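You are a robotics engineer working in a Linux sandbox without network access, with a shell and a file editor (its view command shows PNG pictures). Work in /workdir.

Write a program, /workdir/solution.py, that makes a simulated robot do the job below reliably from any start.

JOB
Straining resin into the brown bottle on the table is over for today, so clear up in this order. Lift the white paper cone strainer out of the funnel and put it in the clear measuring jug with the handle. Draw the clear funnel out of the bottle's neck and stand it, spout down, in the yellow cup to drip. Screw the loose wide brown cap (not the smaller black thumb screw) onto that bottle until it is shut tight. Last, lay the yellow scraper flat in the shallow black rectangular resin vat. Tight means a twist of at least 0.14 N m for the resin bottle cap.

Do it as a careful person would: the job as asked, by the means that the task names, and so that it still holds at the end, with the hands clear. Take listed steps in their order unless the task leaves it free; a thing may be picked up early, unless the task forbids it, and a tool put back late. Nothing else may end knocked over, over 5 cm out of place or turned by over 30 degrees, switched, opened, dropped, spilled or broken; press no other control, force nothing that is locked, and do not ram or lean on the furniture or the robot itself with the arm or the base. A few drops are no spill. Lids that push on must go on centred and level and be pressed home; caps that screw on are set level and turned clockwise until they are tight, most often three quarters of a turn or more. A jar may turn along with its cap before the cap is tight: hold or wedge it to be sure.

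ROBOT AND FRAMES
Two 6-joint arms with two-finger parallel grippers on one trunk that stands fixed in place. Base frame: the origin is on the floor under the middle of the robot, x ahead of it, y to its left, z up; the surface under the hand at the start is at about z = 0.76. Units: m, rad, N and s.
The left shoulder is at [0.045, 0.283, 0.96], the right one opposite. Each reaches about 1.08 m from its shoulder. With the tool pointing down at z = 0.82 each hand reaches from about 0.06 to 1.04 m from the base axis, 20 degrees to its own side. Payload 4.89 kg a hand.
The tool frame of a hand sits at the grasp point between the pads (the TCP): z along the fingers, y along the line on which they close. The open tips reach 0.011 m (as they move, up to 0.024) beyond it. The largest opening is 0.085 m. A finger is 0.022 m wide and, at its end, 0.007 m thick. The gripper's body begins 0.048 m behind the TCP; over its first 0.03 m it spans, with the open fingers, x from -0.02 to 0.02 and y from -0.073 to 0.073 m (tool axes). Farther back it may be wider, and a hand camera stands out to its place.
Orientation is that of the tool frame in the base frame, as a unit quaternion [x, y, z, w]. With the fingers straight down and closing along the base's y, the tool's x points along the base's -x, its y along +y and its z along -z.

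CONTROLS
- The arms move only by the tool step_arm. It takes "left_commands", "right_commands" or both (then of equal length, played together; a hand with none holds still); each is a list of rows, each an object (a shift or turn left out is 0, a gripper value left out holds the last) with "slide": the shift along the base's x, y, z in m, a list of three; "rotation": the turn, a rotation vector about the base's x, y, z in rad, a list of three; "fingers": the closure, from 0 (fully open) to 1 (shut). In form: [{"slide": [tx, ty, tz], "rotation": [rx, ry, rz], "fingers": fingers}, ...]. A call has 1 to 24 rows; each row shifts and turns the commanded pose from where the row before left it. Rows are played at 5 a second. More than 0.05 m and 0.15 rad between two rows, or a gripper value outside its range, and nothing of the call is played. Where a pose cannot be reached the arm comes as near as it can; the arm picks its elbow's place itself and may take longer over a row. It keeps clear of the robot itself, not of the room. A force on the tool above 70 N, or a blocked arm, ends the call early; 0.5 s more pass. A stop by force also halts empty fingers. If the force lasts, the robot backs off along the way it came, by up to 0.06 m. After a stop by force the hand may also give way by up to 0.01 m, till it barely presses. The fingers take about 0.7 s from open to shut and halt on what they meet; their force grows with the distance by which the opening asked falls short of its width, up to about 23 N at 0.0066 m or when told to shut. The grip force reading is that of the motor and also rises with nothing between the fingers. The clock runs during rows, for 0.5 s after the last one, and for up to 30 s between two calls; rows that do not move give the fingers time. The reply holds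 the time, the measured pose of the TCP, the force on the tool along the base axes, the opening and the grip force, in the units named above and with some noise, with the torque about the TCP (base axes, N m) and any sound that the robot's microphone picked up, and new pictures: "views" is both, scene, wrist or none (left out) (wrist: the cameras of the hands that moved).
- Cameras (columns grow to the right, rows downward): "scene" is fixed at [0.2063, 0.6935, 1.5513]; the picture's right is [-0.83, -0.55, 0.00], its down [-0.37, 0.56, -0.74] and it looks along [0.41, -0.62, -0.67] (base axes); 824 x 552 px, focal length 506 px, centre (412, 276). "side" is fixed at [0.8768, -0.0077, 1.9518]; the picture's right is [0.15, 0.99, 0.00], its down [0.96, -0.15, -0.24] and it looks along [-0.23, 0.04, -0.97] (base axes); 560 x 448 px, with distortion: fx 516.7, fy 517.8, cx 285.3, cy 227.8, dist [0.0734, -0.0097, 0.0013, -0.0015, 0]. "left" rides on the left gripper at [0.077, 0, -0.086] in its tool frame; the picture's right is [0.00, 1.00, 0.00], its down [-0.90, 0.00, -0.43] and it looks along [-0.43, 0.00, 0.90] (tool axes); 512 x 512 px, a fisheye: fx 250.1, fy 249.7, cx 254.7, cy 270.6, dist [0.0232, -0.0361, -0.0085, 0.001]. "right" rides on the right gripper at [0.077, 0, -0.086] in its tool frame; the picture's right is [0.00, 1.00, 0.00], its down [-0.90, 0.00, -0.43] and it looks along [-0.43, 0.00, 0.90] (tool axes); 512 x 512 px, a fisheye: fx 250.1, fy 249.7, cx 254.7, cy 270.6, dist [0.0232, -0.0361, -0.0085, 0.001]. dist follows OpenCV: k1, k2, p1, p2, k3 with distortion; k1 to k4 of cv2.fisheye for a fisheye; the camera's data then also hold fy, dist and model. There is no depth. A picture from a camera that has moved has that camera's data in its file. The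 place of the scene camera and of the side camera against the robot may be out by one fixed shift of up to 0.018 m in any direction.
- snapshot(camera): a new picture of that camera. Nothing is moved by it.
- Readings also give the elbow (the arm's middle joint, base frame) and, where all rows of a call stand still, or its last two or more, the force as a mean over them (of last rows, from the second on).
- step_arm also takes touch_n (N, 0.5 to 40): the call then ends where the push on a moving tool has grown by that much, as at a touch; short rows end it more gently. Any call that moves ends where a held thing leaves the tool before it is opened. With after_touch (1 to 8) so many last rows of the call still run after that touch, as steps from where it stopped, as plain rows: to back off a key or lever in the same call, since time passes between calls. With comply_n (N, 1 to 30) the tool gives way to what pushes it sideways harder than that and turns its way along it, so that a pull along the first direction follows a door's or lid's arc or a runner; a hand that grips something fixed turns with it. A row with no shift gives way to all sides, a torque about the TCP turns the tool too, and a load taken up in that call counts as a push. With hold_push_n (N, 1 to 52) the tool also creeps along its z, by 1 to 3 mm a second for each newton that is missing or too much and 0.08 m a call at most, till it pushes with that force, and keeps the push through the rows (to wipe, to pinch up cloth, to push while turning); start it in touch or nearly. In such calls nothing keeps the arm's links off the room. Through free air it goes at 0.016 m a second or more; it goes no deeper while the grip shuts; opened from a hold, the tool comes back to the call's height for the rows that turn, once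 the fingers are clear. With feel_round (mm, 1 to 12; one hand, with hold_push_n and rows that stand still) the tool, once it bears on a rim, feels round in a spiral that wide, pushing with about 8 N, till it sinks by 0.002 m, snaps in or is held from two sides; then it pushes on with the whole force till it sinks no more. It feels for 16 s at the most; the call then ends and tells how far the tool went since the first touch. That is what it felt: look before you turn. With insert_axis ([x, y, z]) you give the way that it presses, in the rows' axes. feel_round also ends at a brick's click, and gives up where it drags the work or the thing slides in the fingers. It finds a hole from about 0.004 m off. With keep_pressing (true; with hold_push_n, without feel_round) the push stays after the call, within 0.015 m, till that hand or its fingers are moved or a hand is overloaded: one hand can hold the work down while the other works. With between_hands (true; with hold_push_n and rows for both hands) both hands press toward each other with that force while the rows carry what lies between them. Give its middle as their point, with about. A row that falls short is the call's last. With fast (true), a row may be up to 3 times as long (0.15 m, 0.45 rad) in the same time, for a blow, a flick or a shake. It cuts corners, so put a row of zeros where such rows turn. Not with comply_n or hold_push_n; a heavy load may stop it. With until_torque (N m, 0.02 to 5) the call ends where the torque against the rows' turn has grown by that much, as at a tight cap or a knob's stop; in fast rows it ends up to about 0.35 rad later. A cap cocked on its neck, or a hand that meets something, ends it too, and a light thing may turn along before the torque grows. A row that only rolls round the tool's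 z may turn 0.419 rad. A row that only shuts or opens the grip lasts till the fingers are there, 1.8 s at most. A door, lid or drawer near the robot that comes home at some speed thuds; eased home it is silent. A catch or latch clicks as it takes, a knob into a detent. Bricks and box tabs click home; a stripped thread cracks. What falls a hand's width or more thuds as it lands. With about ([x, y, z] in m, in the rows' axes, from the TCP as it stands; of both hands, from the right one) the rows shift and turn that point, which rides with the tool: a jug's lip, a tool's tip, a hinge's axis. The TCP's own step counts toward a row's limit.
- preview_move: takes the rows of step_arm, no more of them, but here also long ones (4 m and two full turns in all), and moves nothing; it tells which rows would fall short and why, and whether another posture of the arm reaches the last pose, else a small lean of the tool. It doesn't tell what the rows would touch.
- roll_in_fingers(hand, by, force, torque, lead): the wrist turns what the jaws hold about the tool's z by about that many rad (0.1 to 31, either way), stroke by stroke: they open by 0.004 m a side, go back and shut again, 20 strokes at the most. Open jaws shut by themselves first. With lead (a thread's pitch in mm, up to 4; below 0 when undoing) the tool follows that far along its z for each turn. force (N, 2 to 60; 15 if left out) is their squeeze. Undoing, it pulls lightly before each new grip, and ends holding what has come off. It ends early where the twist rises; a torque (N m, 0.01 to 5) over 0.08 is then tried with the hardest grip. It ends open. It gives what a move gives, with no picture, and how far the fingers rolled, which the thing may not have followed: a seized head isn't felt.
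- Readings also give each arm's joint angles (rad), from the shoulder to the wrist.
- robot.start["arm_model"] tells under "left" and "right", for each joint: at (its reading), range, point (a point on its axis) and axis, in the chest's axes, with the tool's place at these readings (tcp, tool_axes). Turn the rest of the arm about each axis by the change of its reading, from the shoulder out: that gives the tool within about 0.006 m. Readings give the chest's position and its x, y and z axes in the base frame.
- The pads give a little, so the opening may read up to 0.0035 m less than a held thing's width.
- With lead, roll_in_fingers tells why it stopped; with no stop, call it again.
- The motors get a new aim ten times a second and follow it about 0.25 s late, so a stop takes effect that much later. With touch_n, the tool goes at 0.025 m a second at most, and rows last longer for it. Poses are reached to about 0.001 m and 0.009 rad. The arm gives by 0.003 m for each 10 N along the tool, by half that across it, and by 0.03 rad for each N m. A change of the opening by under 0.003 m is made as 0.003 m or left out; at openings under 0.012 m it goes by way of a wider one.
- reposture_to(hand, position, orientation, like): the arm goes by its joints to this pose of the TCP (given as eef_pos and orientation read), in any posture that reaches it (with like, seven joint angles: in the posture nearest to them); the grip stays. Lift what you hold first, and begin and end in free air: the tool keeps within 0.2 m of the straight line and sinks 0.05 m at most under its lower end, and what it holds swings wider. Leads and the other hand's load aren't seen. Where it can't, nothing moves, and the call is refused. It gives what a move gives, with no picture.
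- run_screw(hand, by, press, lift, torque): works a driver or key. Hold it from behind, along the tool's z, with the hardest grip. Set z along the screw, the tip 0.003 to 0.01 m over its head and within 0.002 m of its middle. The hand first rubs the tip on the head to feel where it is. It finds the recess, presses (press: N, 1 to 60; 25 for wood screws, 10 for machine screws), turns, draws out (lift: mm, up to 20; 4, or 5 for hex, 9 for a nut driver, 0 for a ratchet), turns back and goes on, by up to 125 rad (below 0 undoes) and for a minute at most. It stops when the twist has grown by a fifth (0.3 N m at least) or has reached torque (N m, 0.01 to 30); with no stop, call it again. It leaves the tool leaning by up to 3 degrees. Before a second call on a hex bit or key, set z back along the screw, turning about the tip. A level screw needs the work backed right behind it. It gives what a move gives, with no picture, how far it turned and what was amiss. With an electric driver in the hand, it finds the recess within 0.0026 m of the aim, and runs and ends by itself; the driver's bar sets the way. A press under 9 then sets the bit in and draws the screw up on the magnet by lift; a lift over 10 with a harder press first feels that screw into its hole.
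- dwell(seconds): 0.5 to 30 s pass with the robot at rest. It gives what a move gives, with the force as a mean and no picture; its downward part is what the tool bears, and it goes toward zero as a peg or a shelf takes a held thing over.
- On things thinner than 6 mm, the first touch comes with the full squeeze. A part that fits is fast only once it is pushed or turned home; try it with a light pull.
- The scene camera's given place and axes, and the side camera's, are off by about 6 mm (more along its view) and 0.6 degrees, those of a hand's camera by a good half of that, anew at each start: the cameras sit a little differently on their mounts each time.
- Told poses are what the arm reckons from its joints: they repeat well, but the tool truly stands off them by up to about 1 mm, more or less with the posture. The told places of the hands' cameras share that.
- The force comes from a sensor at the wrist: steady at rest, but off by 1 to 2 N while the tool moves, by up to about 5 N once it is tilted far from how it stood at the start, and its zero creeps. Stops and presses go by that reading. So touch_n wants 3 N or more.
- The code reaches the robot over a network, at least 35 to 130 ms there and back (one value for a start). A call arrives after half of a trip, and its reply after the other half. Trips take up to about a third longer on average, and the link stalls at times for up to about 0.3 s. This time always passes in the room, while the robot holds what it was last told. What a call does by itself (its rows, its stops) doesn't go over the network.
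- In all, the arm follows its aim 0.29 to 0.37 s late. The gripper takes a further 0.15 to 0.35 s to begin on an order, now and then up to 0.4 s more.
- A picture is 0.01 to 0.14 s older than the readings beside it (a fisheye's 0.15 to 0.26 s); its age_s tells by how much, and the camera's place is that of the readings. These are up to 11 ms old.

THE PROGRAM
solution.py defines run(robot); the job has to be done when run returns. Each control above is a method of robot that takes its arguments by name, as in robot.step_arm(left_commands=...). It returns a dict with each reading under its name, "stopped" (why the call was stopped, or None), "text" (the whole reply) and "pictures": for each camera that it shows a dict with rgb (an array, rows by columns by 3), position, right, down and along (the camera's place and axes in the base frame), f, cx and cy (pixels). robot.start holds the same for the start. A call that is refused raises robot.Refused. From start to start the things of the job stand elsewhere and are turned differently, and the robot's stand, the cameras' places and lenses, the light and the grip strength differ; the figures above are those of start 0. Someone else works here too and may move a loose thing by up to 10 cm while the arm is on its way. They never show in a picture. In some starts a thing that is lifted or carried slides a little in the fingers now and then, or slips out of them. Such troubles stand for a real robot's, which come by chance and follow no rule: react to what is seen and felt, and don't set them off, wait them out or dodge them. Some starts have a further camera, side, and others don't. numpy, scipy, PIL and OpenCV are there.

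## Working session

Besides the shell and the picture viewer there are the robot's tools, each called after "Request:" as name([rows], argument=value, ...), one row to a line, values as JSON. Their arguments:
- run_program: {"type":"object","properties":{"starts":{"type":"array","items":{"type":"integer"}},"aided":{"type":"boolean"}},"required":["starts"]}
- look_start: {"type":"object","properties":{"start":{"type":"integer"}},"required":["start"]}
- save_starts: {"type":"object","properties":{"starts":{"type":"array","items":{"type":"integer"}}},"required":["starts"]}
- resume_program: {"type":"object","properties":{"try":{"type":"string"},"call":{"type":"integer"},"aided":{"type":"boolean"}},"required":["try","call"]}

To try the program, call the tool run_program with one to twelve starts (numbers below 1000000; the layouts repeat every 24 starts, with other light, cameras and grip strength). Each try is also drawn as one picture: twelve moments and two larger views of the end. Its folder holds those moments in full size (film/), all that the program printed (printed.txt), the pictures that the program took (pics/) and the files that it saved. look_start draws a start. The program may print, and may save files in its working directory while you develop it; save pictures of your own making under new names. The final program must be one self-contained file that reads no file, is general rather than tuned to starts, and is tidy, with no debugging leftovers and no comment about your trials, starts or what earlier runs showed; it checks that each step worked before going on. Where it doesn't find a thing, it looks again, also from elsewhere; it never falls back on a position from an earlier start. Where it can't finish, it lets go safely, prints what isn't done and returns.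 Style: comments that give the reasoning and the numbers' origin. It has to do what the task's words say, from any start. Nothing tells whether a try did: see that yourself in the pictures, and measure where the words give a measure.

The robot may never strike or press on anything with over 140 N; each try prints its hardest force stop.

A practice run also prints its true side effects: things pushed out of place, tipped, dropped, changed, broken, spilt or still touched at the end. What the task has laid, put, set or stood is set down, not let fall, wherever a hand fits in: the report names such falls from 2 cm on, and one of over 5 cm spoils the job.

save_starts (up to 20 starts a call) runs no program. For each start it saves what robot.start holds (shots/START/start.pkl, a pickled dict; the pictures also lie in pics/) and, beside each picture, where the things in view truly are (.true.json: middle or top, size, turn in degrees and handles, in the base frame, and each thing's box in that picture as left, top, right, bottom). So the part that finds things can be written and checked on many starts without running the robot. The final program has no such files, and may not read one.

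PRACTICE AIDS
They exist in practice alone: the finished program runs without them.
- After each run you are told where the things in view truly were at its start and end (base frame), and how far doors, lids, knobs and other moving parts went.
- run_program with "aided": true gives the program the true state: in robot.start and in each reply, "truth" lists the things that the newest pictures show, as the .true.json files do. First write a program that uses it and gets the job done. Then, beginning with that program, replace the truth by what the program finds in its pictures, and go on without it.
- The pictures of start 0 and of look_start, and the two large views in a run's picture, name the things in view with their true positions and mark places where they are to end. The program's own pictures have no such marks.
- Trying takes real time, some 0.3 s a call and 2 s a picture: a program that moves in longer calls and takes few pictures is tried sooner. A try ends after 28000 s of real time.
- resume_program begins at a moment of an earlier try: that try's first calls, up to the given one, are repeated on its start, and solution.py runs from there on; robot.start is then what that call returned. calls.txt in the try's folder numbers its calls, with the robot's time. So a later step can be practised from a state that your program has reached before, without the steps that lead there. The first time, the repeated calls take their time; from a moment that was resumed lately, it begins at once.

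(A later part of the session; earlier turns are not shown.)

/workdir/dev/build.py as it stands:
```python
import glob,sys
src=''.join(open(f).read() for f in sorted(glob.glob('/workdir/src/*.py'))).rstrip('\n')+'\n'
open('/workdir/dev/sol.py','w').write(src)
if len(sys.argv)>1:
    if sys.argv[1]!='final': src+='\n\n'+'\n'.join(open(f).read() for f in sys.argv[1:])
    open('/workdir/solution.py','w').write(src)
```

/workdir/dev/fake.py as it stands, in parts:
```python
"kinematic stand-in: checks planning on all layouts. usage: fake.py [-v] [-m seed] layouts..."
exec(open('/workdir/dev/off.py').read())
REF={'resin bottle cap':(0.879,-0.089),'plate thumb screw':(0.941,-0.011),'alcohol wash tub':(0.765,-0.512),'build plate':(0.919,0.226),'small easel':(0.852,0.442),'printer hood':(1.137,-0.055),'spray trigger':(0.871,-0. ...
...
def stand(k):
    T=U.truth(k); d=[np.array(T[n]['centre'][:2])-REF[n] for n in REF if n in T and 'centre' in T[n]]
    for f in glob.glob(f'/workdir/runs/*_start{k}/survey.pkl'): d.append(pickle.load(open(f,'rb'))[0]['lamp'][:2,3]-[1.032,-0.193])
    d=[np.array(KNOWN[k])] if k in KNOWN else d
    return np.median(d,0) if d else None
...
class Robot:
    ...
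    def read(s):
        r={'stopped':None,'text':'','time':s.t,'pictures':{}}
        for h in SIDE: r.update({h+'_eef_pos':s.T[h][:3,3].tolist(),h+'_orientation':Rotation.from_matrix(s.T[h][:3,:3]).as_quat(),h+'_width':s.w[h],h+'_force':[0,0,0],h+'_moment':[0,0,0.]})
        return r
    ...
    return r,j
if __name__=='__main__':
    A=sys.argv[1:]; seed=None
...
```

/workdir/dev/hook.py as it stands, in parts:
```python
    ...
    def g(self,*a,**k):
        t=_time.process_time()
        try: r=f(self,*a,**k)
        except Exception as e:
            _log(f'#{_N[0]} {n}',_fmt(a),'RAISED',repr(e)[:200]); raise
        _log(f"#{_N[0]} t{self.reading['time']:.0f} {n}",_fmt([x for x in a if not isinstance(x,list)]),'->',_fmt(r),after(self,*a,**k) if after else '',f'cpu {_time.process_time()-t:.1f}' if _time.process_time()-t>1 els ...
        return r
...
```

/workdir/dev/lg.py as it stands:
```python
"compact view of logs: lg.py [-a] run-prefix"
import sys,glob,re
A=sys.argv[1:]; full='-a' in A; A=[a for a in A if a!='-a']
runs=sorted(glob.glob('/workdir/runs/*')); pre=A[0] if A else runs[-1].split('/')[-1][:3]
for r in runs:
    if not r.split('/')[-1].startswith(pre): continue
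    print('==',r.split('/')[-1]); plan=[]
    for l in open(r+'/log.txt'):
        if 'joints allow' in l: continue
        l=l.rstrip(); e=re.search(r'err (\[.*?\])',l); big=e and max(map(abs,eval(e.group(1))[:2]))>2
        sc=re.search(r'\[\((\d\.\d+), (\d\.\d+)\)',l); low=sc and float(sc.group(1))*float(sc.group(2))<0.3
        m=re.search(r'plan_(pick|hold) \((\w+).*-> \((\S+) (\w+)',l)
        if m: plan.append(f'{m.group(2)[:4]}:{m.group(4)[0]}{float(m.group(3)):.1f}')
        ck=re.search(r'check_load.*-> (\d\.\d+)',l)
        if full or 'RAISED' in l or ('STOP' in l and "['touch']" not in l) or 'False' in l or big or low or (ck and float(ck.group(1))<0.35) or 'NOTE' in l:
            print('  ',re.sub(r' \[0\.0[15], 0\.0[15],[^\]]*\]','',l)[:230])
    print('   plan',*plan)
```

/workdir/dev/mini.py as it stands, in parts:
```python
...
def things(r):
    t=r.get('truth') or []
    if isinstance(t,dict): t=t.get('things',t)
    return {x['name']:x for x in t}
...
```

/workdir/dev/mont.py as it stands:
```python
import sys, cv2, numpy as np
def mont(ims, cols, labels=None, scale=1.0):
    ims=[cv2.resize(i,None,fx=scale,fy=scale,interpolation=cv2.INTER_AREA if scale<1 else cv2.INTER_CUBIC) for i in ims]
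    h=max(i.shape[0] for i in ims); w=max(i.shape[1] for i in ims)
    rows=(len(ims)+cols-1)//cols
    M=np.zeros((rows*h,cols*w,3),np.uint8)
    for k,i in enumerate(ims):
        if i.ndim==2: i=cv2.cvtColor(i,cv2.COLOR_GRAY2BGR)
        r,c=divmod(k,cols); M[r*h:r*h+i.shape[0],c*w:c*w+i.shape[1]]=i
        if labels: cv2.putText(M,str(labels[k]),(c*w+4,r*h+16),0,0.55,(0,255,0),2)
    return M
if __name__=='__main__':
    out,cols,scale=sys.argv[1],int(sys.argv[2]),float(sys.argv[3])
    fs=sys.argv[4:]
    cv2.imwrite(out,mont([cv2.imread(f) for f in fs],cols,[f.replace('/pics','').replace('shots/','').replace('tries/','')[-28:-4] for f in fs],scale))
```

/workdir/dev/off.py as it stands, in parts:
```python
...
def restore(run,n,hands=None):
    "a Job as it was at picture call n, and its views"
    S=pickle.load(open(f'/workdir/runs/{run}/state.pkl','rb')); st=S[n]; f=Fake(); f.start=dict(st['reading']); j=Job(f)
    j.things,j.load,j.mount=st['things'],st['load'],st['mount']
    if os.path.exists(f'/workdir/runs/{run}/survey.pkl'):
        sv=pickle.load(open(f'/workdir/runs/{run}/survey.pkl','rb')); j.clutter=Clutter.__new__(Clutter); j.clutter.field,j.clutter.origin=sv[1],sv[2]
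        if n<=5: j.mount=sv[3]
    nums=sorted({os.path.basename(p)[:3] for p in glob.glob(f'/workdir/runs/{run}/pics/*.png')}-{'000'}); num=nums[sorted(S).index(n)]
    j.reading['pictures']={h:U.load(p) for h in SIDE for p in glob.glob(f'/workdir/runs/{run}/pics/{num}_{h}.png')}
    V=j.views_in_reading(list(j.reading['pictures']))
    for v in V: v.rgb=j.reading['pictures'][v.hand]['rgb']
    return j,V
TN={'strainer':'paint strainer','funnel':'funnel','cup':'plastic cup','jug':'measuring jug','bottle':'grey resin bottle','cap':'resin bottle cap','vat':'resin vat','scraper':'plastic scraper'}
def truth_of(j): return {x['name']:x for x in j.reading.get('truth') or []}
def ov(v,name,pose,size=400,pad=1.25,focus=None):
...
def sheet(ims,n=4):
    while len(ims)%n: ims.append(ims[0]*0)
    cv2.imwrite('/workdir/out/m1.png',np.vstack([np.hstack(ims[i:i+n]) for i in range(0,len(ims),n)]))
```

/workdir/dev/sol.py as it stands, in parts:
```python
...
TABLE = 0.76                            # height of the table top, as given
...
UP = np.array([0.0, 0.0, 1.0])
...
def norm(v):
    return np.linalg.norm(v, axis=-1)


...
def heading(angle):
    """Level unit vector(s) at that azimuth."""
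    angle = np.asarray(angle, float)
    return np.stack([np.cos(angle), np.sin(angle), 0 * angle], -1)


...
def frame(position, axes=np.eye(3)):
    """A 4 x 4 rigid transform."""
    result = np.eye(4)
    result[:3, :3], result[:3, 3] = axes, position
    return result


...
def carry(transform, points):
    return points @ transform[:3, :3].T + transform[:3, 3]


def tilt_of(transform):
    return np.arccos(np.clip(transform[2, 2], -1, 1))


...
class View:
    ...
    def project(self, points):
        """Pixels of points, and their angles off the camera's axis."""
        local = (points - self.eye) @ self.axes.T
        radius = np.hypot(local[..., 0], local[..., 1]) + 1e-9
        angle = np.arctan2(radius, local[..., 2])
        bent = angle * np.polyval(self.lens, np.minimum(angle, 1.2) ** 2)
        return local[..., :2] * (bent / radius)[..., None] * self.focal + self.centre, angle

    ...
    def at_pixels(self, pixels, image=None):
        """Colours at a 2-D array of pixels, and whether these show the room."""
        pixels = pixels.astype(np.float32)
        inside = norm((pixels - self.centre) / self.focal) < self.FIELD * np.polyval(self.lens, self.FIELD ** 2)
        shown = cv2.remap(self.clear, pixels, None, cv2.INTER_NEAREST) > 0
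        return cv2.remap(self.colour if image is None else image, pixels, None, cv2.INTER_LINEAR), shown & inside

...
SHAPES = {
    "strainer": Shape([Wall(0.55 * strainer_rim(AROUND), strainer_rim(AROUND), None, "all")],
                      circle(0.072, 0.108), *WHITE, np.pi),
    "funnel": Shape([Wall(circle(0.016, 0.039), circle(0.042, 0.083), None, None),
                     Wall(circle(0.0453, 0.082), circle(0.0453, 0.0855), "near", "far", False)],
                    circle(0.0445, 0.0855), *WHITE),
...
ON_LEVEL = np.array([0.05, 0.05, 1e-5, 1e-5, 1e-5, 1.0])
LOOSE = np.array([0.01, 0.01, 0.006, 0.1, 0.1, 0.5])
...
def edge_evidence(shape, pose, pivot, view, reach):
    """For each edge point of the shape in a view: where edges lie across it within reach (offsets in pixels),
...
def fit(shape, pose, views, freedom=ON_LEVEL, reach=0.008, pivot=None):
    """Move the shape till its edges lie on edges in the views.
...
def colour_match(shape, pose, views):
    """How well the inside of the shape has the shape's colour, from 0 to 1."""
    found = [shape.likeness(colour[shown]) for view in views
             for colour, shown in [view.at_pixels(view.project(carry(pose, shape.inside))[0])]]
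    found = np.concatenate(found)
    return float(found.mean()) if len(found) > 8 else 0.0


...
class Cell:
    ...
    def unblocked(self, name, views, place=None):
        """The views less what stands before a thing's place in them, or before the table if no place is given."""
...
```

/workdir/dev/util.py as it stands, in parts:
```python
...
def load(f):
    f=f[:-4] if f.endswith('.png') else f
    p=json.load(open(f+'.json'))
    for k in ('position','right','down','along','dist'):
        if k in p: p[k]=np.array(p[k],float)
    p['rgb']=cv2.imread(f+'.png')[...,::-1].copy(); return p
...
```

```bash
cd /workdir && python dev/lg.py | cut -c1-220 | tail -n +71 | head -60; echo; python dev/lg.py -a 020_start7 | cut -c1-220 | head -30
```

```text
   #108 put (right) RAISED Trouble('the vat is not where it was')
   #108 move (scraper) RAISED Trouble('the vat is not where it was')
   #112 t293 spot (vat) -> True vat [0.551, -0.341, 0.76] tilt 0 yaw 147 | err [-4, -1, 1] tilt 0 yaw 149.0 [(0.76, 0.77), (0.29, 0.63)]
   #112 t293 spot (funnel) -> False funnel [0.636, 0.095, 0.794] tilt 5 yaw 1 | err [-1, -1, 2] tilt 4 yaw -180.0 [(0.57, 0.13), (0.4, 0.06)]
   #116 t306 spot (vat) -> True vat [0.555, -0.339, 0.76] tilt 0 yaw 149 | err [0, 1, 1] tilt 0 yaw 149.0 [(0.61, 0.46), (0.24, 0.62)]
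   #123 t316 spot (vat) -> False vat [0.555, -0.338, 0.76] tilt 0 yaw 149 | err [0, 2, 1] tilt 0 yaw 149.0 [(0.37, 0.61), (0.53, 0.42)]
   #123 put (right) RAISED Trouble('the vat is not where it was')
   #123 move (scraper) RAISED Trouble('the vat is not where it was')
   #127 t327 spot (funnel) -> False funnel [0.636, 0.095, 0.794] tilt 5 yaw 1 | err [-1, -1, 2] tilt 4 yaw -180.0 [(0.0, 0.0)]
   #131 t340 spot (vat) -> True vat [0.555, -0.339, 0.76] tilt 0 yaw 149 | err [0, 1, 1] tilt 0 yaw 149.0 [(0.58, 0.48), (0.26, 0.55)]
   #133 t342 spot (vat) -> True vat [0.555, -0.339, 0.76] tilt 0 yaw 149 | err [0, 1, 1] tilt 0 yaw 149.0 [(0.59, 0.5), (0.25, 0.54)]
   #138 t350 spot (vat) -> False vat [0.555, -0.338, 0.76] tilt 0 yaw 149 | err [0, 2, 1] tilt 0 yaw 149.0 [(0.51, 0.41), (0.19, 0.4)]
   #138 put (right) RAISED Trouble('the vat is not where it was')
   #138 move (scraper) RAISED Trouble('the vat is not where it was')
   #142 t361 spot (funnel) -> False funnel [0.636, 0.095, 0.794] tilt 5 yaw 1 | err [-1, -1, 2] tilt 4 yaw -180.0 [(0.0, 0.0)]
   #147 step_arm STOP ['stopped in row 2 (right hand): the held thing left the tool; the commanded pose is now the measured one'] [[0.555, -0.341, 0.834]]
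   #147 bring (right 0.043) RAISED Trouble('the right arm was stopped: stopped in row 2 (right hand): the held thing left the tool; the commanded pose is now the measured one')
   #147 put (right) RAISED Trouble('the right arm was stopped: stopped in row 2 (right hand): the held thing left the tool; the commanded pose is now the measured one')
   #147 move (scraper) RAISED Trouble('the right arm was stopped: stopped in row 2 (right hand): the held thing left the tool; the commanded pose is now the measured one')
   plan stra:l0.1 funn:l0.2 cap:r0.5 left:l13.4 righ:r5.3 scra:r0.2
== 020_start6
   #42 t110 spot (cup) -> True cup [0.561, -0.018, 0.76] tilt 0 yaw -0 | err [-3, 0, 0] tilt 0 yaw -52.0 [(0.71, 0.85), (0.69, 0.85)]
   #47 t118 spot (cup) -> True cup [0.561, -0.018, 0.76] tilt 0 yaw 0 | err [-3, 0, 0] tilt 0 yaw -52.0 [(0.61, 0.89), (0.17, 0.15)]
   #72 move (cap) RAISED Trouble('the cap does not rest properly in the bottle')
   #72 close_bottle () RAISED Trouble('the cap does not rest properly in the bottle')
   #76 t174 spot (strainer) -> True strainer [0.696, 0.132, 0.827] tilt 3 yaw 18 | err [2, -5, -1] tilt 5 yaw -162.0 [(0.7, 0.96), (0.64, 0.96)]
   #87 roll_in_fingers STOP ['fingers rolled: 7.47', 'strokes: 5', 'stopped: the twist at the wrist rose to the torque asked for'] [[0.769, -0.037, 0.94]]
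   #97 t267 grip (right scraper . 0.050) -> False w 0.0492
   #108 t289 spot (vat) -> True vat [0.655, -0.296, 0.76] tilt 0 yaw 145 | err [1, 0, 0] tilt 0 yaw 145.0 [(0.62, 0.47), (0.26, 0.49)]
   #111 t292 spot (vat) -> True vat [0.655, -0.296, 0.76] tilt 0 yaw 145 | err [1, 0, 0] tilt 0 yaw 145.0 [(0.58, 0.45), (0.3, 0.42)]
   #113 t296 spot (vat) -> True vat [0.654, -0.296, 0.76] tilt 0 yaw 144 | err [0, 0, 0] tilt 0 yaw 145.0 [(0.59, 0.44), (0.58, 0.44)]
   #116 t300 spot (scraper) -> True scraper [0.655, -0.294, 0.769] tilt 6 yaw 146 | err [1, 1, 7] tilt 0 yaw 145.0 [(0.6, 0.43), (0.45, 0.55)]
   #116 move (scraper) RAISED Trouble('the scraper does not rest properly in the vat')
   #120 t311 spot (funnel) -> True funnel [0.561, -0.017, 0.795] tilt 5 yaw 54 | err [-1, -3, 3] tilt 3 yaw -126.0 [(0.78, 0.8), (0.71, 0.79)]
   #120 t311 spot (strainer) -> True strainer [0.697, 0.131, 0.826] tilt 3 yaw 18 | err [3, -5, -2] tilt 5 yaw -162.0 [(0.73, 0.96), (0.69, 0.96)]
   #120 t311 spot (scraper) -> True scraper [0.654, -0.299, 0.768] tilt 5 yaw 143 | err [0, -4, 6] tilt 0 yaw 145.0 [(0.65, 0.52), (0.58, 0.49)]
   plan stra:l0.1 funn:l0.1 cap:r1.8 left:l666.0 righ:r4.5 scra:r0.3 scra:r0.1
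== 020_start7
   #16 t58 funnel_seated () -> False [0.898, 0.995] [0.27 0.45 0.   0.  ]
   #19 t67 funnel_seated () -> False [0.898, 0.994] [0.26 0.4  0.   0.  ]
   #23 step_arm STOP ['stopped in row 5 (right hand): the held thing left the tool; the commanded pose is now the measured one'] [[0.786, -0.177, 1.104]]
   #23 move (strainer) RAISED Trouble('the right arm was stopped: stopped in row 5 (right hand): the held thing left the tool; the commanded pose is now the measured one')
   #27 t87 spot (strainer) -> False strainer [0.86, -0.19, 0.993] tilt 0 yaw 30 | err [-5, 5, 76] tilt 9 yaw 28.0 [(0.49, 0.51), (0.44, 0.47)]
   #29 t92 spot (strainer) -> False strainer [0.86, -0.19, 0.993] tilt 0 yaw 30 | err [-5, 5, 76] tilt 9 yaw 28.0 [(0.41, 0.55), (0.25, 0.68)]
   #29 grip (right strainer . 0.030) RAISED Trouble('the strainer is not where it was')
   #29 move (strainer) RAISED Trouble('the strainer is not where it was')
   #32 t97 spot (strainer) -> False strainer [0.86, -0.19, 0.993] tilt 0 yaw 30 | err [-5, 5, 76] tilt 9 yaw 28.0 [(0.49, 0.51), (0.42, 0.53)]
   #34 t102 spot (strainer) -> False strainer [0.86, -0.19, 0.993] tilt 0 yaw 30 | err [-5, 5, 76] tilt 9 yaw 28.0 [(0.34, 0.52), (0.27, 0.63)]
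   #34 grip (right strainer . 0.030) RAISED Trouble('the strainer is not where it was')
   #34 move (strainer) RAISED Trouble('the strainer is not where it was')
   #37 t108 spot (strainer) -> False strainer [0.86, -0.19, 0.993] tilt 0 yaw 30 | err [-5, 5, 76] tilt 9 yaw 28.0 [(0.47, 0.48), (0.42, 0.52)]
   #39 t113 spot (strainer) -> False strainer [0.86, -0.19, 0.993] tilt 0 yaw 30 | err [-5, 5, 76] tilt 9 yaw 28.0 [(0.35, 0.54), (0.27, 0.65)]
   #39 grip (right strainer . 0.030) RAISED Trouble('the strainer is not where it was')
   #39 move (strainer) RAISED Trouble('the strainer is not where it was')
   plan stra:r0.3 stra:r0.4 stra:r0.4 stra:r0.4

== 020_start7
   #5 t15 survey () -> None lamp [1.031, -0.143] lamp stand [1.201, -0.143] strainer [0.86, -0.191] funnel [0.86, -0.191] bottle [0.86, -0.191] cup [0.606, 0.034] jug [0.665, 0.291] vat [0.628, -0.262] scraper [0.776, -0
   #5 t15 plan_pick (strainer) -> (0.308 right .)
   #8 t38 spot (strainer) -> True strainer [0.861, -0.19, 0.917] tilt 1 yaw 29 | err [0, 0, 0] tilt 0 yaw 30.0 [(0.87, 0.94), (0.51, 0.94)]
   #10 t42 spot (strainer) -> True strainer [0.86, -0.191, 0.917] tilt 0 yaw 30 | err [0, 0, 0] tilt 0 yaw 30.0 [(0.82, 0.96), (0.53, 0.94)]
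   #12 t46 grip (right strainer . 0.030) -> True w 0.0020
   #13 t50 watch (left [0.86, -0.191, 0.96] 0.200) -> None
   #16 t58 funnel_seated () -> False [0.898, 0.995] [0.27 0.45 0.   0.  ]
   #19 t67 funnel_seated () -> False [0.898, 0.994] [0.26 0.4  0.   0.  ]
   #22 t75 funnel_seated () -> True [0.887, 0.981] [0.64 0.31 0.   0.  ]
   #23 step_arm STOP ['stopped in row 5 (right hand): the held thing left the tool; the commanded pose is now the measured one'] [[0.786, -0.177, 1.104]]
   #23 move (strainer) RAISED Trouble('the right arm was stopped: stopped in row 5 (right hand): the held thing left the tool; the commanded pose is now the measured one')
   #27 t87 spot (jug) -> True jug [0.665, 0.289, 0.76] tilt 0 yaw -0 | err [1, -1, 0] tilt 0 yaw 9.0 [(0.7, 0.83), (0.19, 0.72)]
   #27 t87 spot (cup) -> True cup [0.605, 0.034, 0.76] tilt 0 yaw -0 [(0.92, 0.79), (0.28, 0.29)]
   #27 t87 spot (vat) -> True vat [0.629, -0.261, 0.76] tilt 0 yaw 139 [(0.7, 0.8), (0.69, 0.8)]
   #27 t87 spot (strainer) -> False strainer [0.86, -0.19, 0.993] tilt 0 yaw 30 | err [-5, 5, 76] tilt 9 yaw 28.0 [(0.49, 0.51), (0.44, 0.47)]
   #27 t87 spot (cap) -> True cap [0.879, -0.039, 0.76] tilt 0 yaw 0 [(0.84, 0.69), (0.41, 0.59)]
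   #27 t87 spot (scraper) -> True scraper [0.776, -0.054, 0.76] tilt 0 yaw 108 | err [1, -1, 0] tilt 0 yaw 108.0 [(0.96, 0.67)]
   #27 t87 recover () -> None  cpu 1.1
   #27 t87 plan_pick (strainer) -> (0.374 right .)
   #29 t92 spot (strainer) -> False strainer [0.86, -0.19, 0.993] tilt 0 yaw 30 | err [-5, 5, 76] tilt 9 yaw 28.0 [(0.41, 0.55), (0.25, 0.68)]
   #29 grip (right strainer . 0.030) RAISED Trouble('the strainer is not where it was')
   #29 move (strainer) RAISED Trouble('the strainer is not where it was')
   #32 t97 spot (jug) -> True jug [0.665, 0.289, 0.76] tilt 0 yaw -0 | err [1, -1, 0] tilt 0 yaw 9.0 [(0.7, 0.85), (0.23, 0.31)]
   #32 t97 spot (cup) -> True cup [0.605, 0.034, 0.76] tilt 0 yaw -0 [(0.95, 0.79), (0.26, 0.29)]
   #32 t97 spot (vat) -> True vat [0.629, -0.261, 0.76] tilt 0 yaw 138 [(0.69, 0.82)]
   #32 t97 spot (strainer) -> False strainer [0.86, -0.19, 0.993] tilt 0 yaw 30 | err [-5, 5, 76] tilt 9 yaw 28.0 [(0.49, 0.51), (0.42, 0.53)]
   #32 t97 spot (cap) -> True cap [0.88, -0.039, 0.76] tilt 0 yaw 0 [(0.81, 0.74), (0.38, 0.55)]
   #32 t97 spot (scraper) -> True scraper [0.776, -0.054, 0.76] tilt 0 yaw 108 | err [1, -1, 0] tilt 0 yaw 108.0 [(0.95, 0.69)]
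   #32 t97 recover () -> None
```

View /workdir/runs/020_start7/film.png

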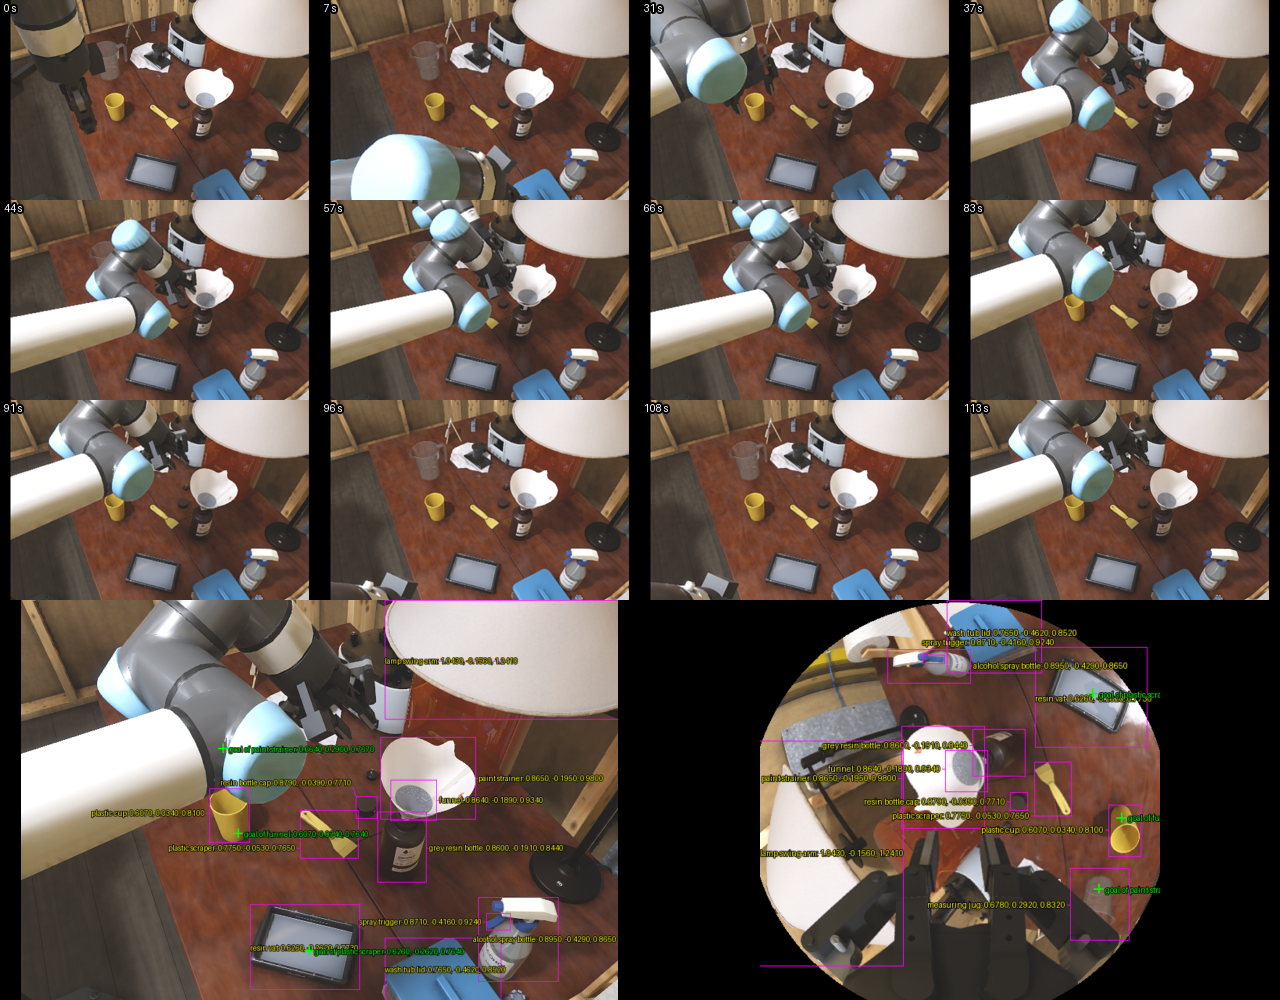

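```bash
cd /workdir && cat > dev/bench.py <<'E'
"true and false fits on the recorded looks"
exec(open('/workdir/dev/off.py').read())
import re
MID={'strainer':0.063,'funnel':0.043,'cup':0.05,'jug':0.072,'bottle':0.084,'cap':0.011,'vat':0.0135,'scraper':0.005}
def true_centre(j,name):
    t=truth_of(j).get(TN[name])
    if not t or 'centre' not in t: return None
    c=np.array(t['centre'],float)
    if name=='jug': c-=0.0145*heading(np.radians(t['yaw']))
    if name=='funnel': c-=0.0045*heading(np.radians(t['yaw']))
    return c
def cases(pre,what='spot'):
    for r in sorted(glob.glob('/workdir/runs/*')):
        run=r.split('/')[-1]
        if not re.match(pre,run) or not os.path.exists(r+'/state.pkl'): continue
        L=open(r+'/log.txt').read().split('\n'); rec={l.split()[0] for l in L if ' recover ' in l}; last=None
        for l in L:
            m=re.match(r'#(\d+) t\d+ '+what+r' \((\w+)',l)
            if not m: continue
            n=int(m.group(1))
            if last is None or last[0]!=n:
                try: last=(n,*restore(run,n))
                except KeyError: continue
            yield run,n,m.group(2),f'#{n}' in rec,last[1],last[2]
def chance(shape,pose,views):
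    out=[]
    for v in views:
        w,c,m,s=edge_evidence(shape,pose,pose,v,10.0)
        if len(w): out.append(np.mean([(c*(abs(w-o)<1.5)).max(1) for o in (-12,-9,-6,6,9,12)],0))
    return np.concatenate(out).mean() if out else 0
def colours(shape,pose,views):
    f=np.concatenate([c[s] for v in views for c,s in [v.at_pixels(v.project(carry(pose,shape.inside))[0])]]); return np.median(f,0) if len(f)>8 else np.full(3,np.nan)
if __name__=='__main__':
    R=[]; g=np.random.default_rng(0)
    for run,n,name,far,j,V in cases(sys.argv[1]):
        c=true_centre(j,name)
        if c is None: continue
        old=j.things[name]; sh=SHAPES[name]; fr=LOOSE if old[2,3]>TABLE+0.002 else ON_LEVEL
        if norm(carry(old,MID[name]*UP)-c)>0.012: continue
        W=j.unblocked(name,V,old)
        for k in range(5):
            p0=frame(g.uniform(0.03,0.1)*heading(g.uniform(0,7))*(k>0))@old; Wk=W if k==0 else j.unblocked(name,V,p0)
            p,s=fit(sh,p0,Wk,fr); e=norm(carry(p,MID[name]*UP)-c)
            if k and e<0.015: continue
            R.append(dict(run=run,n=n,name=name,far=far,true=k==0,s=s,ch=chance(sh,p,Wk),col=colour_match(sh,p,Wk),rgb=colours(sh,p,Wk),e=e,nv=len(V)))
    pickle.dump(R,open(sys.argv[2],'wb'))
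E
(python dev/bench.py '020_start[234]|018_start[123]' /tmp/b1.pkl & sleep 2; python dev/bench.py '020_start[567]|018_start[456]' /tmp/b2.pkl; wait); cat > /tmp/a.py <<'E'
import pickle,numpy as np
R=pickle.load(open('/tmp/b1.pkl','rb'))+pickle.load(open('/tmp/b2.pkl','rb'))
P=lambda a,q:np.nanpercentile(a,q).round(2).tolist()
for far in (False,True):
  for name in sorted({r['name'] for r in R}):
    T=[r for r in R if r['name']==name and r['far']==far and r['true']]; F=[r for r in R if r['name']==name and r['far']==far and not r['true']]
    if not T: continue
    z=lambda X:[(r['s']-r['ch'])/(1-r['ch']) for r in X]
    print('far' if far else '',name,len(T),'s',P([r['s'] for r in T],[0,10,50]),P([r['s'] for r in F],[50,95,100]),'z',P(z(T),[0,10,50]),P(z(F),[50,95,100]),'col',P([r['col'] for r in T],[0,10,50]),P([r['col'] for r in F],[50,95,100]))
    if not far: print('     rgb',np.nanpercentile([r['rgb'] for r in T],[0,50,100],axis=0).round(2).T.tolist())
E
python /tmp/a.py
```

```text
 bottle 40 s [0.28, 0.47, 0.57] [0.22, 0.38, 0.56] z [0.05, 0.35, 0.47] [0.07, 0.28, 0.43] col [0.16, 0.22, 0.75] [0.25, 0.63, 0.83]
     rgb [[3.87, 4.22, 5.57], [0.0, 0.19, 0.28], [0.0, 0.09, 0.16]]
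 cap 31 s [0.58, 0.59, 0.67] [0.18, 0.4, 0.49] z [0.52, 0.53, 0.62] [0.08, 0.26, 0.34] col [0.39, 0.53, 0.82] [0.13, 0.46, 0.76]
     rgb [[4.04, 4.45, 4.8], [0.18, 0.21, 0.3], [0.1, 0.15, 0.24]]
 cup 20 s [0.6, 0.61, 0.68] [0.17, 0.26, 0.38] z [0.52, 0.57, 0.64] [0.04, 0.17, 0.29] col [0.5, 0.53, 0.8] [0.24, 0.64, 0.82]
     rgb [[4.38, 4.76, 5.17], [0.14, 0.23, 0.35], [0.59, 0.84, 0.89]]
 funnel 24 s [0.49, 0.63, 0.71] [0.18, 0.32, 0.49] z [0.38, 0.54, 0.66] [0.07, 0.2, 0.35] col [0.66, 0.69, 0.9] [0.21, 0.76, 0.86]
     rgb [[5.3, 5.48, 5.57], [-0.0, 0.02, 0.08], [-0.01, 0.01, 0.08]]
 jug 21 s [0.43, 0.47, 0.52] [0.14, 0.24, 0.48] z [0.37, 0.4, 0.47] [0.03, 0.14, 0.43] col [0.66, 0.68, 0.78] [0.48, 0.75, 0.89]
     rgb [[4.79, 4.97, 5.24], [0.1, 0.17, 0.25], [0.08, 0.1, 0.19]]
 scraper 13 s [0.6, 0.6, 0.95] [0.18, 0.34, 0.35] z [0.49, 0.54, 0.94] [0.07, 0.2, 0.22] col [0.31, 0.45, 0.56] [0.03, 0.37, 0.44]
     rgb [[4.71, 5.25, 5.48], [0.0, 0.09, 0.22], [0.25, 0.54, 0.65]]
 strainer 28 s [0.45, 0.66, 0.74] [0.18, 0.26, 0.29] z [0.31, 0.6, 0.7] [0.07, 0.17, 0.21] col [0.84, 0.95, 0.96] [0.66, 0.96, 0.97]
     rgb [[5.48, 5.57, 5.57], [-0.02, -0.0, 0.04], [-0.03, -0.0, 0.05]]
 vat 26 s [0.45, 0.52, 0.59] [0.17, 0.31, 0.49] z [0.33, 0.4, 0.49] [0.06, 0.21, 0.38] col [0.0, 0.42, 0.5] [0.3, 0.54, 0.68]
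     rgb [[4.5, 4.71, 5.14], [-0.03, 0.1, 0.13], [-0.05, 0.1, 0.13]]
far cap 3 s [0.73, 0.73, 0.73] [0.41, 0.61, 0.61] z [0.63, 0.63, 0.64] [0.24, 0.48, 0.49] col [0.57, 0.58, 0.61] [0.02, 0.64, 0.68]
far funnel 12 s [0.0, 0.0, 0.75] [0.26, 0.44, 0.49] z [-0.17, -0.17, 0.72] [0.06, 0.36, 0.39] col [0.0, 0.0, 0.85] [0.04, 0.62, 0.84]
far jug 3 s [0.7, 0.7, 0.7] [0.19, 0.27, 0.27] z [0.66, 0.66, 0.66] [0.07, 0.12, 0.12] col [0.83, 0.83, 0.84] [0.56, 0.76, 0.76]
far scraper 11 s [0.65, 0.95, 0.97] [0.37, 0.5, 0.56] z [0.52, 0.93, 0.96] [0.15, 0.33, 0.42] col [0.52, 0.67, 0.7] [0.02, 0.3, 0.75]
far strainer 12 s [0.7, 0.7, 0.77] [0.19, 0.4, 0.45] z [0.64, 0.67, 0.74] [0.08, 0.23, 0.34] col [0.95, 0.95, 0.96] [0.77, 0.95, 0.97]
far vat 6 s [0.75, 0.76, 0.78] [0.29, 0.56, 0.57] z [0.67, 0.68, 0.73] [0.03, 0.39, 0.4] col [0.74, 0.74, 0.76] [0.37, 0.65, 0.7]
```

```bash
cd /workdir && cat > /tmp/a.py <<'E'
exec(open('/workdir/dev/off.py').read())
R=pickle.load(open('/tmp/b1.pkl','rb'))+pickle.load(open('/tmp/b2.pkl','rb'))
T=[r for r in R if r['name']=='bottle' and r['true']]
T=sorted(T,key=lambda r:r['s'])[:3]+sorted(T,key=lambda r:r['col'])[:1]+[r for r in T if r['run']=='020_start4'][-1:]+sorted([r for r in R if r['name']=='vat' and r['true']],key=lambda r:r['s']*r['col'])[2:4]
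ims=[]
for r in T:
    print(r['run'],r['n'],r['name'],round(r['s'],2),round(r['col'],2),r['nv'],round(r['e'],4))
    j,V=restore(r['run'],r['n']); p=j.things[r['name']]; W=j.unblocked(r['name'],V,p); p=fit(SHAPES[r['name']],p,W)[0]
    ims+=[ov(v,r['name'],p,360,1.4) for v in W]
sheet(ims)
E
python /tmp/a.py
```

```text
018_start6 50 bottle 0.28 0.78 1 0.0046
018_start5 49 bottle 0.38 0.73 1 0.0017
020_start5 76 bottle 0.44 0.71 1 0.0014
020_start2 88 bottle 0.53 0.16 1 0.0006
020_start4 79 bottle 0.54 0.22 1 0.0026
020_start5 123 vat 0.47 0.42 2 0.0014
020_start5 138 vat 0.51 0.41 2 0.0022
```

View /workdir/out/m1.png

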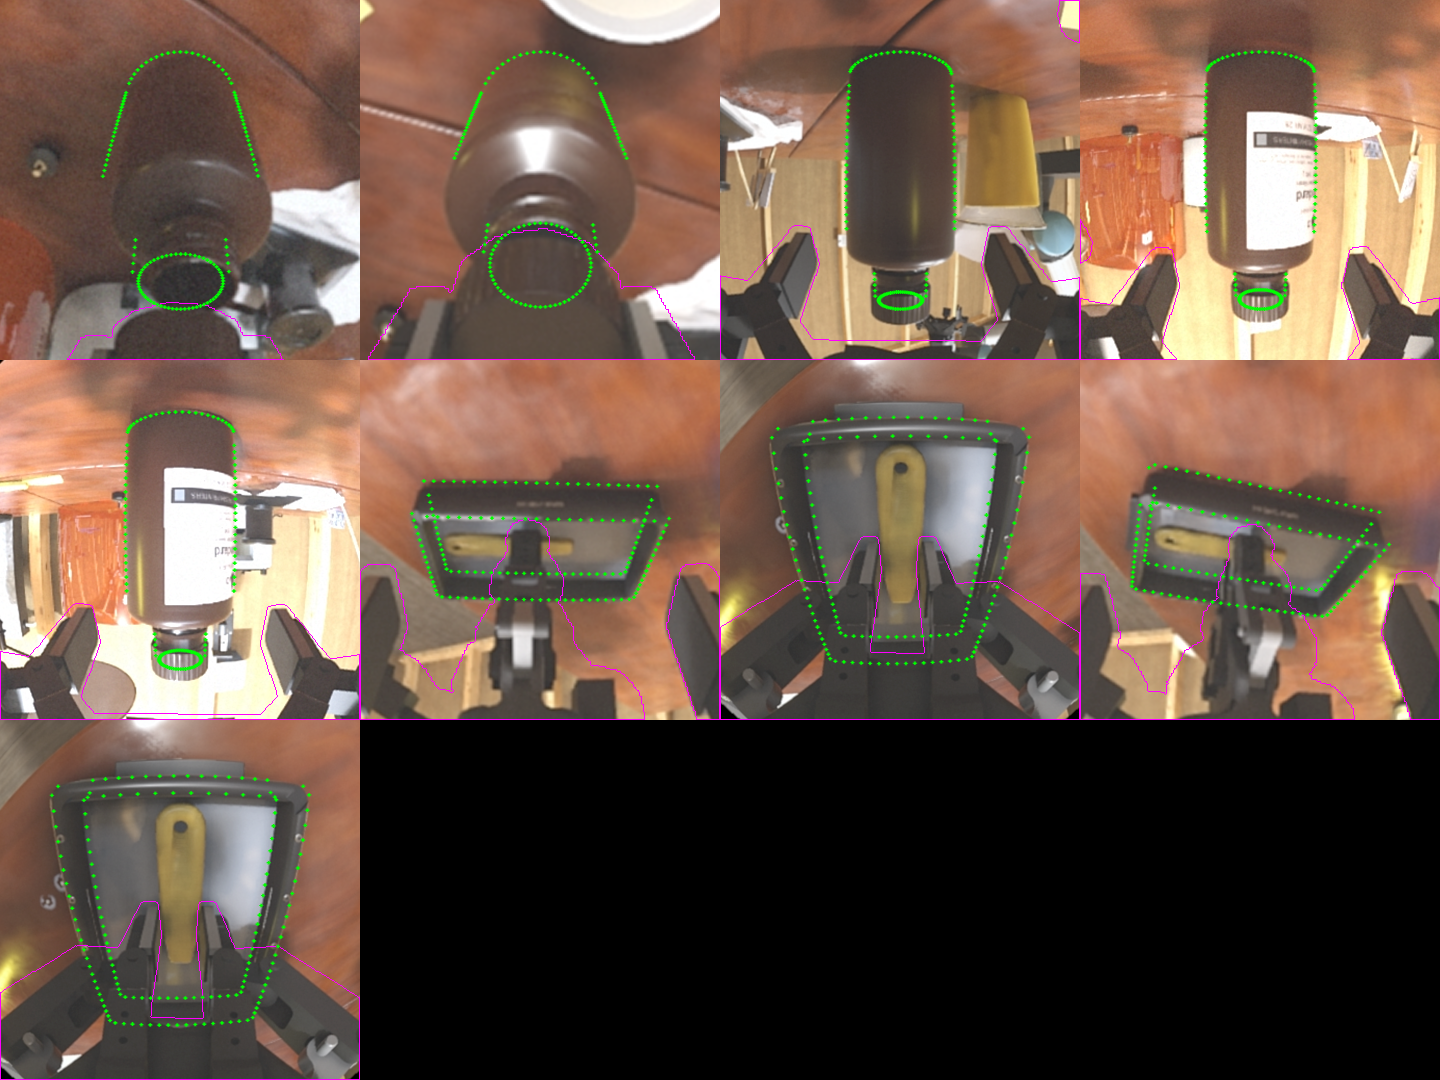

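```bash
cd /workdir && cat > dev/slides.py <<'E'
"true place of the load in the tool frame at each picture, where it changed"
import sys,glob,pickle,re,numpy as np
from scipy.spatial.transform import Rotation
TN={'strainer':'paint strainer','funnel':'funnel','cap':'resin bottle cap','scraper':'plastic scraper','bottle':'grey resin bottle'}
for r in sorted(glob.glob('/workdir/runs/*')):
    if not re.match(sys.argv[1],r.split('/')[-1]): continue
    S=pickle.load(open(r+'/state.pkl','rb')); last={}; pos={}
    for n in sorted(S):
        st=S[n]; rd=st['reading']; T={x['name']:x for x in rd.get('truth') or []}; held=set()
        for h,l in st['load'].items():
            if l and TN[l[0]] in T:
                held.add(TN[l[0]]); t=T[TN[l[0]]]; R=Rotation.from_quat(rd[h+'_orientation']).as_matrix(); p=R.T@(np.array(t['centre'])-rd[h+'_eef_pos'])
                if l[0] in last and np.linalg.norm(p-last[l[0]])>0.004: print(r[-11:],n,'slid',l[0],((p-last[l[0]])*1000).round(),'down is',(-R[2]).round(2),'tilt',t['tilt'],'w',rd[h+'_width'])
                last[l[0]]=p; pos.pop(TN[l[0]],None)
        for k in list(last):
            if not any(l and l[0]==k for l in st['load'].values()): last.pop(k)
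        for k,t in T.items():
            if k not in held and 'centre' in t and not any(l and TN[l[0]]==k for l in st['load'].values()):
                if k in pos and np.linalg.norm(np.array(t['centre'])-pos[k][0])>0.012: print(r[-11:],n,'MOVED',k,pos[k][0],pos[k][1],'->',t['centre'],t.get('yaw'),t.get('tilt'))
                pos[k]=np.array(t['centre']),t.get('yaw')
E
python dev/slides.py '01[89]|020' | cut -c1-200 | head -40; grep -n "scraper" runs/020_start6/log.txt | cut -c1-170 | head -8
```

```text
/018_start4 16 MOVED funnel [0.728 0.104 0.934] -89.0 -> [0.73, 0.1, 0.954] -87.0 8
/018_start4 19 MOVED funnel [0.73  0.1   0.954] -87.0 -> [0.729, 0.103, 0.934] -85.0 6
/018_start5 20 slid strainer [-0.  1.  4.] down is [-0.06  0.5   0.86] tilt 4 w 0.0017
/019_start5 43 slid strainer [1. 0. 7.] down is [-0.05  0.48  0.88] tilt 1 w 0.0017
/020_start5 22 slid strainer [1. 7. 9.] down is [-0.03  0.53  0.85] tilt 1 w 0.0017
/020_start5 27 slid strainer [  0. -17.  -6.] down is [-0.03  0.53  0.85] tilt 11 w 0.0017
/020_start5 83 MOVED resin bottle cap [0.754 0.096 0.926] -86.0 -> [0.755, 0.056, 0.926] -86.0 0
/020_start5 92 MOVED resin bottle cap [0.755 0.056 0.926] -86.0 -> [0.754, 0.096, 0.921] -172.0 0
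/020_start5 116 slid scraper [ 6. -0.  2.] down is [ 0.   -0.01  1.  ] tilt 0 w 0.0223
/020_start6 85 MOVED resin bottle cap [0.899 0.056 0.926] -72.0 -> [0.769, -0.037, 0.926] -73.0 0
/020_start6 94 MOVED resin bottle cap [ 0.769 -0.037  0.926] -73.0 -> [0.899, 0.055, 0.921] -162.0 0
/020_start6 96 MOVED plastic scraper [ 0.945 -0.206  0.765] -156.0 -> [0.867, -0.188, 0.765] -160.0 0
/020_start7 16 MOVED funnel [ 0.864 -0.189  0.934] 30.0 -> [0.87, -0.189, 0.947] 29.0 6
/020_start7 22 MOVED funnel [ 0.87  -0.188  0.946] 26.0 -> [0.864, -0.189, 0.934] 30.0 6
1:#5 t15 survey () -> None lamp [1.08, -0.193] lamp stand [1.25, -0.193] strainer [0.895, 0.055] funnel [0.895, 0.055] bottle [0.895, 0.055] cup [0.563, -0.02] jug [0.695
69:#76 t174 spot (scraper) -> True scraper [0.944, -0.206, 0.76] tilt 0 yaw -156 | err [-1, 0, 0] tilt 0 yaw -156.0 [(0.95, 0.96)] 
82:#92 t257 plan_pick (scraper) -> (0.343 right .)  
83:#94 t262 spot (scraper) -> True scraper [0.945, -0.205, 0.76] tilt 0 yaw -156 | err [0, 1, 0] tilt 0 yaw -156.0 [(0.96, 0.79), (0.5, 0.61)] 
84:#96 t265 spot (scraper) -> True scraper [0.867, -0.187, 0.76] tilt 0 yaw -160 | err [0, 1, 0] tilt 0 yaw -160.0 [(0.95, 0.67), (0.42, 0.41)] 
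85:#97 t267 grip (right scraper . 0.050) -> False w 0.0492 
86:#97 t267 plan_pick (scraper) -> (0.125 right .)  
87:#99 t269 spot (scraper) -> True scraper [0.867, -0.188, 0.76] tilt 0 yaw -160 | err [0, 0, 0] tilt 0 yaw -160.0 [(0.97, 0.74), (0.43, 0.63)] 
```

```bash
cd /workdir && grep -n "^#6[0-9] \|^#7[0-2] " runs/020_start6/log.txt | cut -c1-190; cat > /tmp/a.py <<'E'
exec(open('/workdir/dev/off.py').read())
ims=[]
for run,n,name in (('020_start6',72,'cap'),('020_start6',116,'scraper'),('020_start3',131,'scraper'),('020_start3',74,'cap')):
    S=pickle.load(open(f'/workdir/runs/{run}/state.pkl','rb')); n=max(k for k in S if k<=n)
    j,V=restore(run,n); p=j.things[name]; W=j.unblocked(name,V,p)
    for fr in (LOOSE,ON_LEVEL):
        q,s=fit(SHAPES[name],p,W,fr); print(run,n,name,q[:3,3].round(4),np.degrees(tilt_of(q)).round(1),round(s,2),truth_of(j).get(TN[name],{}).get('centre'))
    ims+=[ov(v,name,q,360,1.5 if name=='scraper' else 2.5) for v in W]
sheet(ims)
E
python /tmp/a.py
```

```text
47:#61 t150 watch (left [0.895, 0.055, 0.933] 0.150) -> None  
48:#62 t151 check_load (right) -> 0.679 cap [0.892, 0.054, 0.954] tilt 2 yaw 18 | err [-1, 0, 1] tilt 1 yaw -72.0 w 0.0428 
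49:#62 t151 spot (bottle) -> True bottle [0.896, 0.056, 0.76] tilt 0 yaw 0 | err [0, 1, 0] tilt 0 yaw 164.0 [(0.59, 0.82), (0.58, 0.82)] 
50:#62 t151 line_up (cap bottle) -> [-0.0001, 0.0002, 0.0] [0.83 0.66 0.67 0.5 ] 
51:#64 t153 check_load (right) -> 0.687 cap [0.895, 0.056, 0.953] tilt 0 yaw 18 | err [-1, 0, 1] tilt 1 yaw -72.0 w 0.0428 
52:#64 t153 spot (bottle) -> True bottle [0.896, 0.056, 0.76] tilt 0 yaw 0 | err [0, 1, 0] tilt 0 yaw 164.0 [(0.6, 0.82), (0.25, 0.61)] 
53:#64 t153 line_up (cap bottle) -> [-0.0008, -0.0001, 0.0] [0.86 0.68 0.67 0.54] 
54:#65 t154 bring (right 0.040) -> (. [0.892, 0.053, 0.94, 0.631, 0.375, -0.011])  
55:#67 t156 check_load (right) -> 0.720 cap [0.896, 0.056, 0.937] tilt 1 yaw 18 | err [-2, 0, 1] tilt 2 yaw -72.0 w 0.0428 
56:#67 t156 spot (bottle) -> True bottle [0.896, 0.056, 0.76] tilt 0 yaw 0 | err [0, 1, 0] tilt 0 yaw 164.0 [(0.55, 0.85)] 
57:#67 t156 line_up (cap bottle) -> [-0.0002, 0.0005, 0.0] [0.83 0.62 0.72 0.48] 
58:#68 step_arm STOP ['touch'] [[0.892, 0.054, 0.943]]
59:#69 t159 check_load (right) -> 0.575 cap [0.895, 0.056, 0.916] tilt 1 yaw 18 | err [-2, 0, 1] tilt 1 yaw -72.0 w 0.0428 
60:#69 t159 spot (bottle) -> True bottle [0.898, 0.056, 0.76] tilt 0 yaw 0 | err [0, 0, 0] tilt 1 yaw 164.0 [(0.57, 0.82), (0.21, 0.42)] 
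61:#69 t159 line_up (cap bottle) -> [-0.0003, 0.0004, 0.0] [0.68 0.66 0.59 0.45] 
62:#71 t162 put (right) -> None  
63:#72 t163 spot (cap) -> True cap [0.898, 0.057, 0.914] tilt 7 yaw 18 | err [-1, 0, -1] tilt 0 yaw -72.0 [(0.64, 0.63), (0.61, 0.57)] 
64:#72 move (cap) RAISED Trouble('the cap does not rest properly in the bottle')
65:#72 close_bottle () RAISED Trouble('the cap does not rest properly in the bottle')
020_start6 72 cap [0.8977 0.057  0.9136] 6.5 0.64 [0.899, 0.056, 0.926]
020_start6 72 cap [0.8975 0.0555 0.915 ] 0.0 0.61 [0.899, 0.056, 0.926]
020_start6 116 scraper [ 0.6549 -0.2941  0.7687] 5.8 0.6 [0.653, -0.295, 0.767]
020_start6 116 scraper [ 0.661  -0.2989  0.764 ] 0.0 0.5 [0.653, -0.295, 0.767]
020_start3 129 scraper [ 0.8869 -0.3064  0.7667] 3.4 0.62 [0.886, -0.308, 0.767]
020_start3 129 scraper [ 0.8865 -0.307   0.764 ] 0.0 0.52 [0.886, -0.308, 0.767]
020_start3 72 cap [0.8143 0.0668 0.916 ] 0.6 0.57 [0.815, 0.067, 0.926]
020_start3 72 cap [0.8145 0.0669 0.9158] 0.2 0.58 [0.815, 0.067, 0.926]
```

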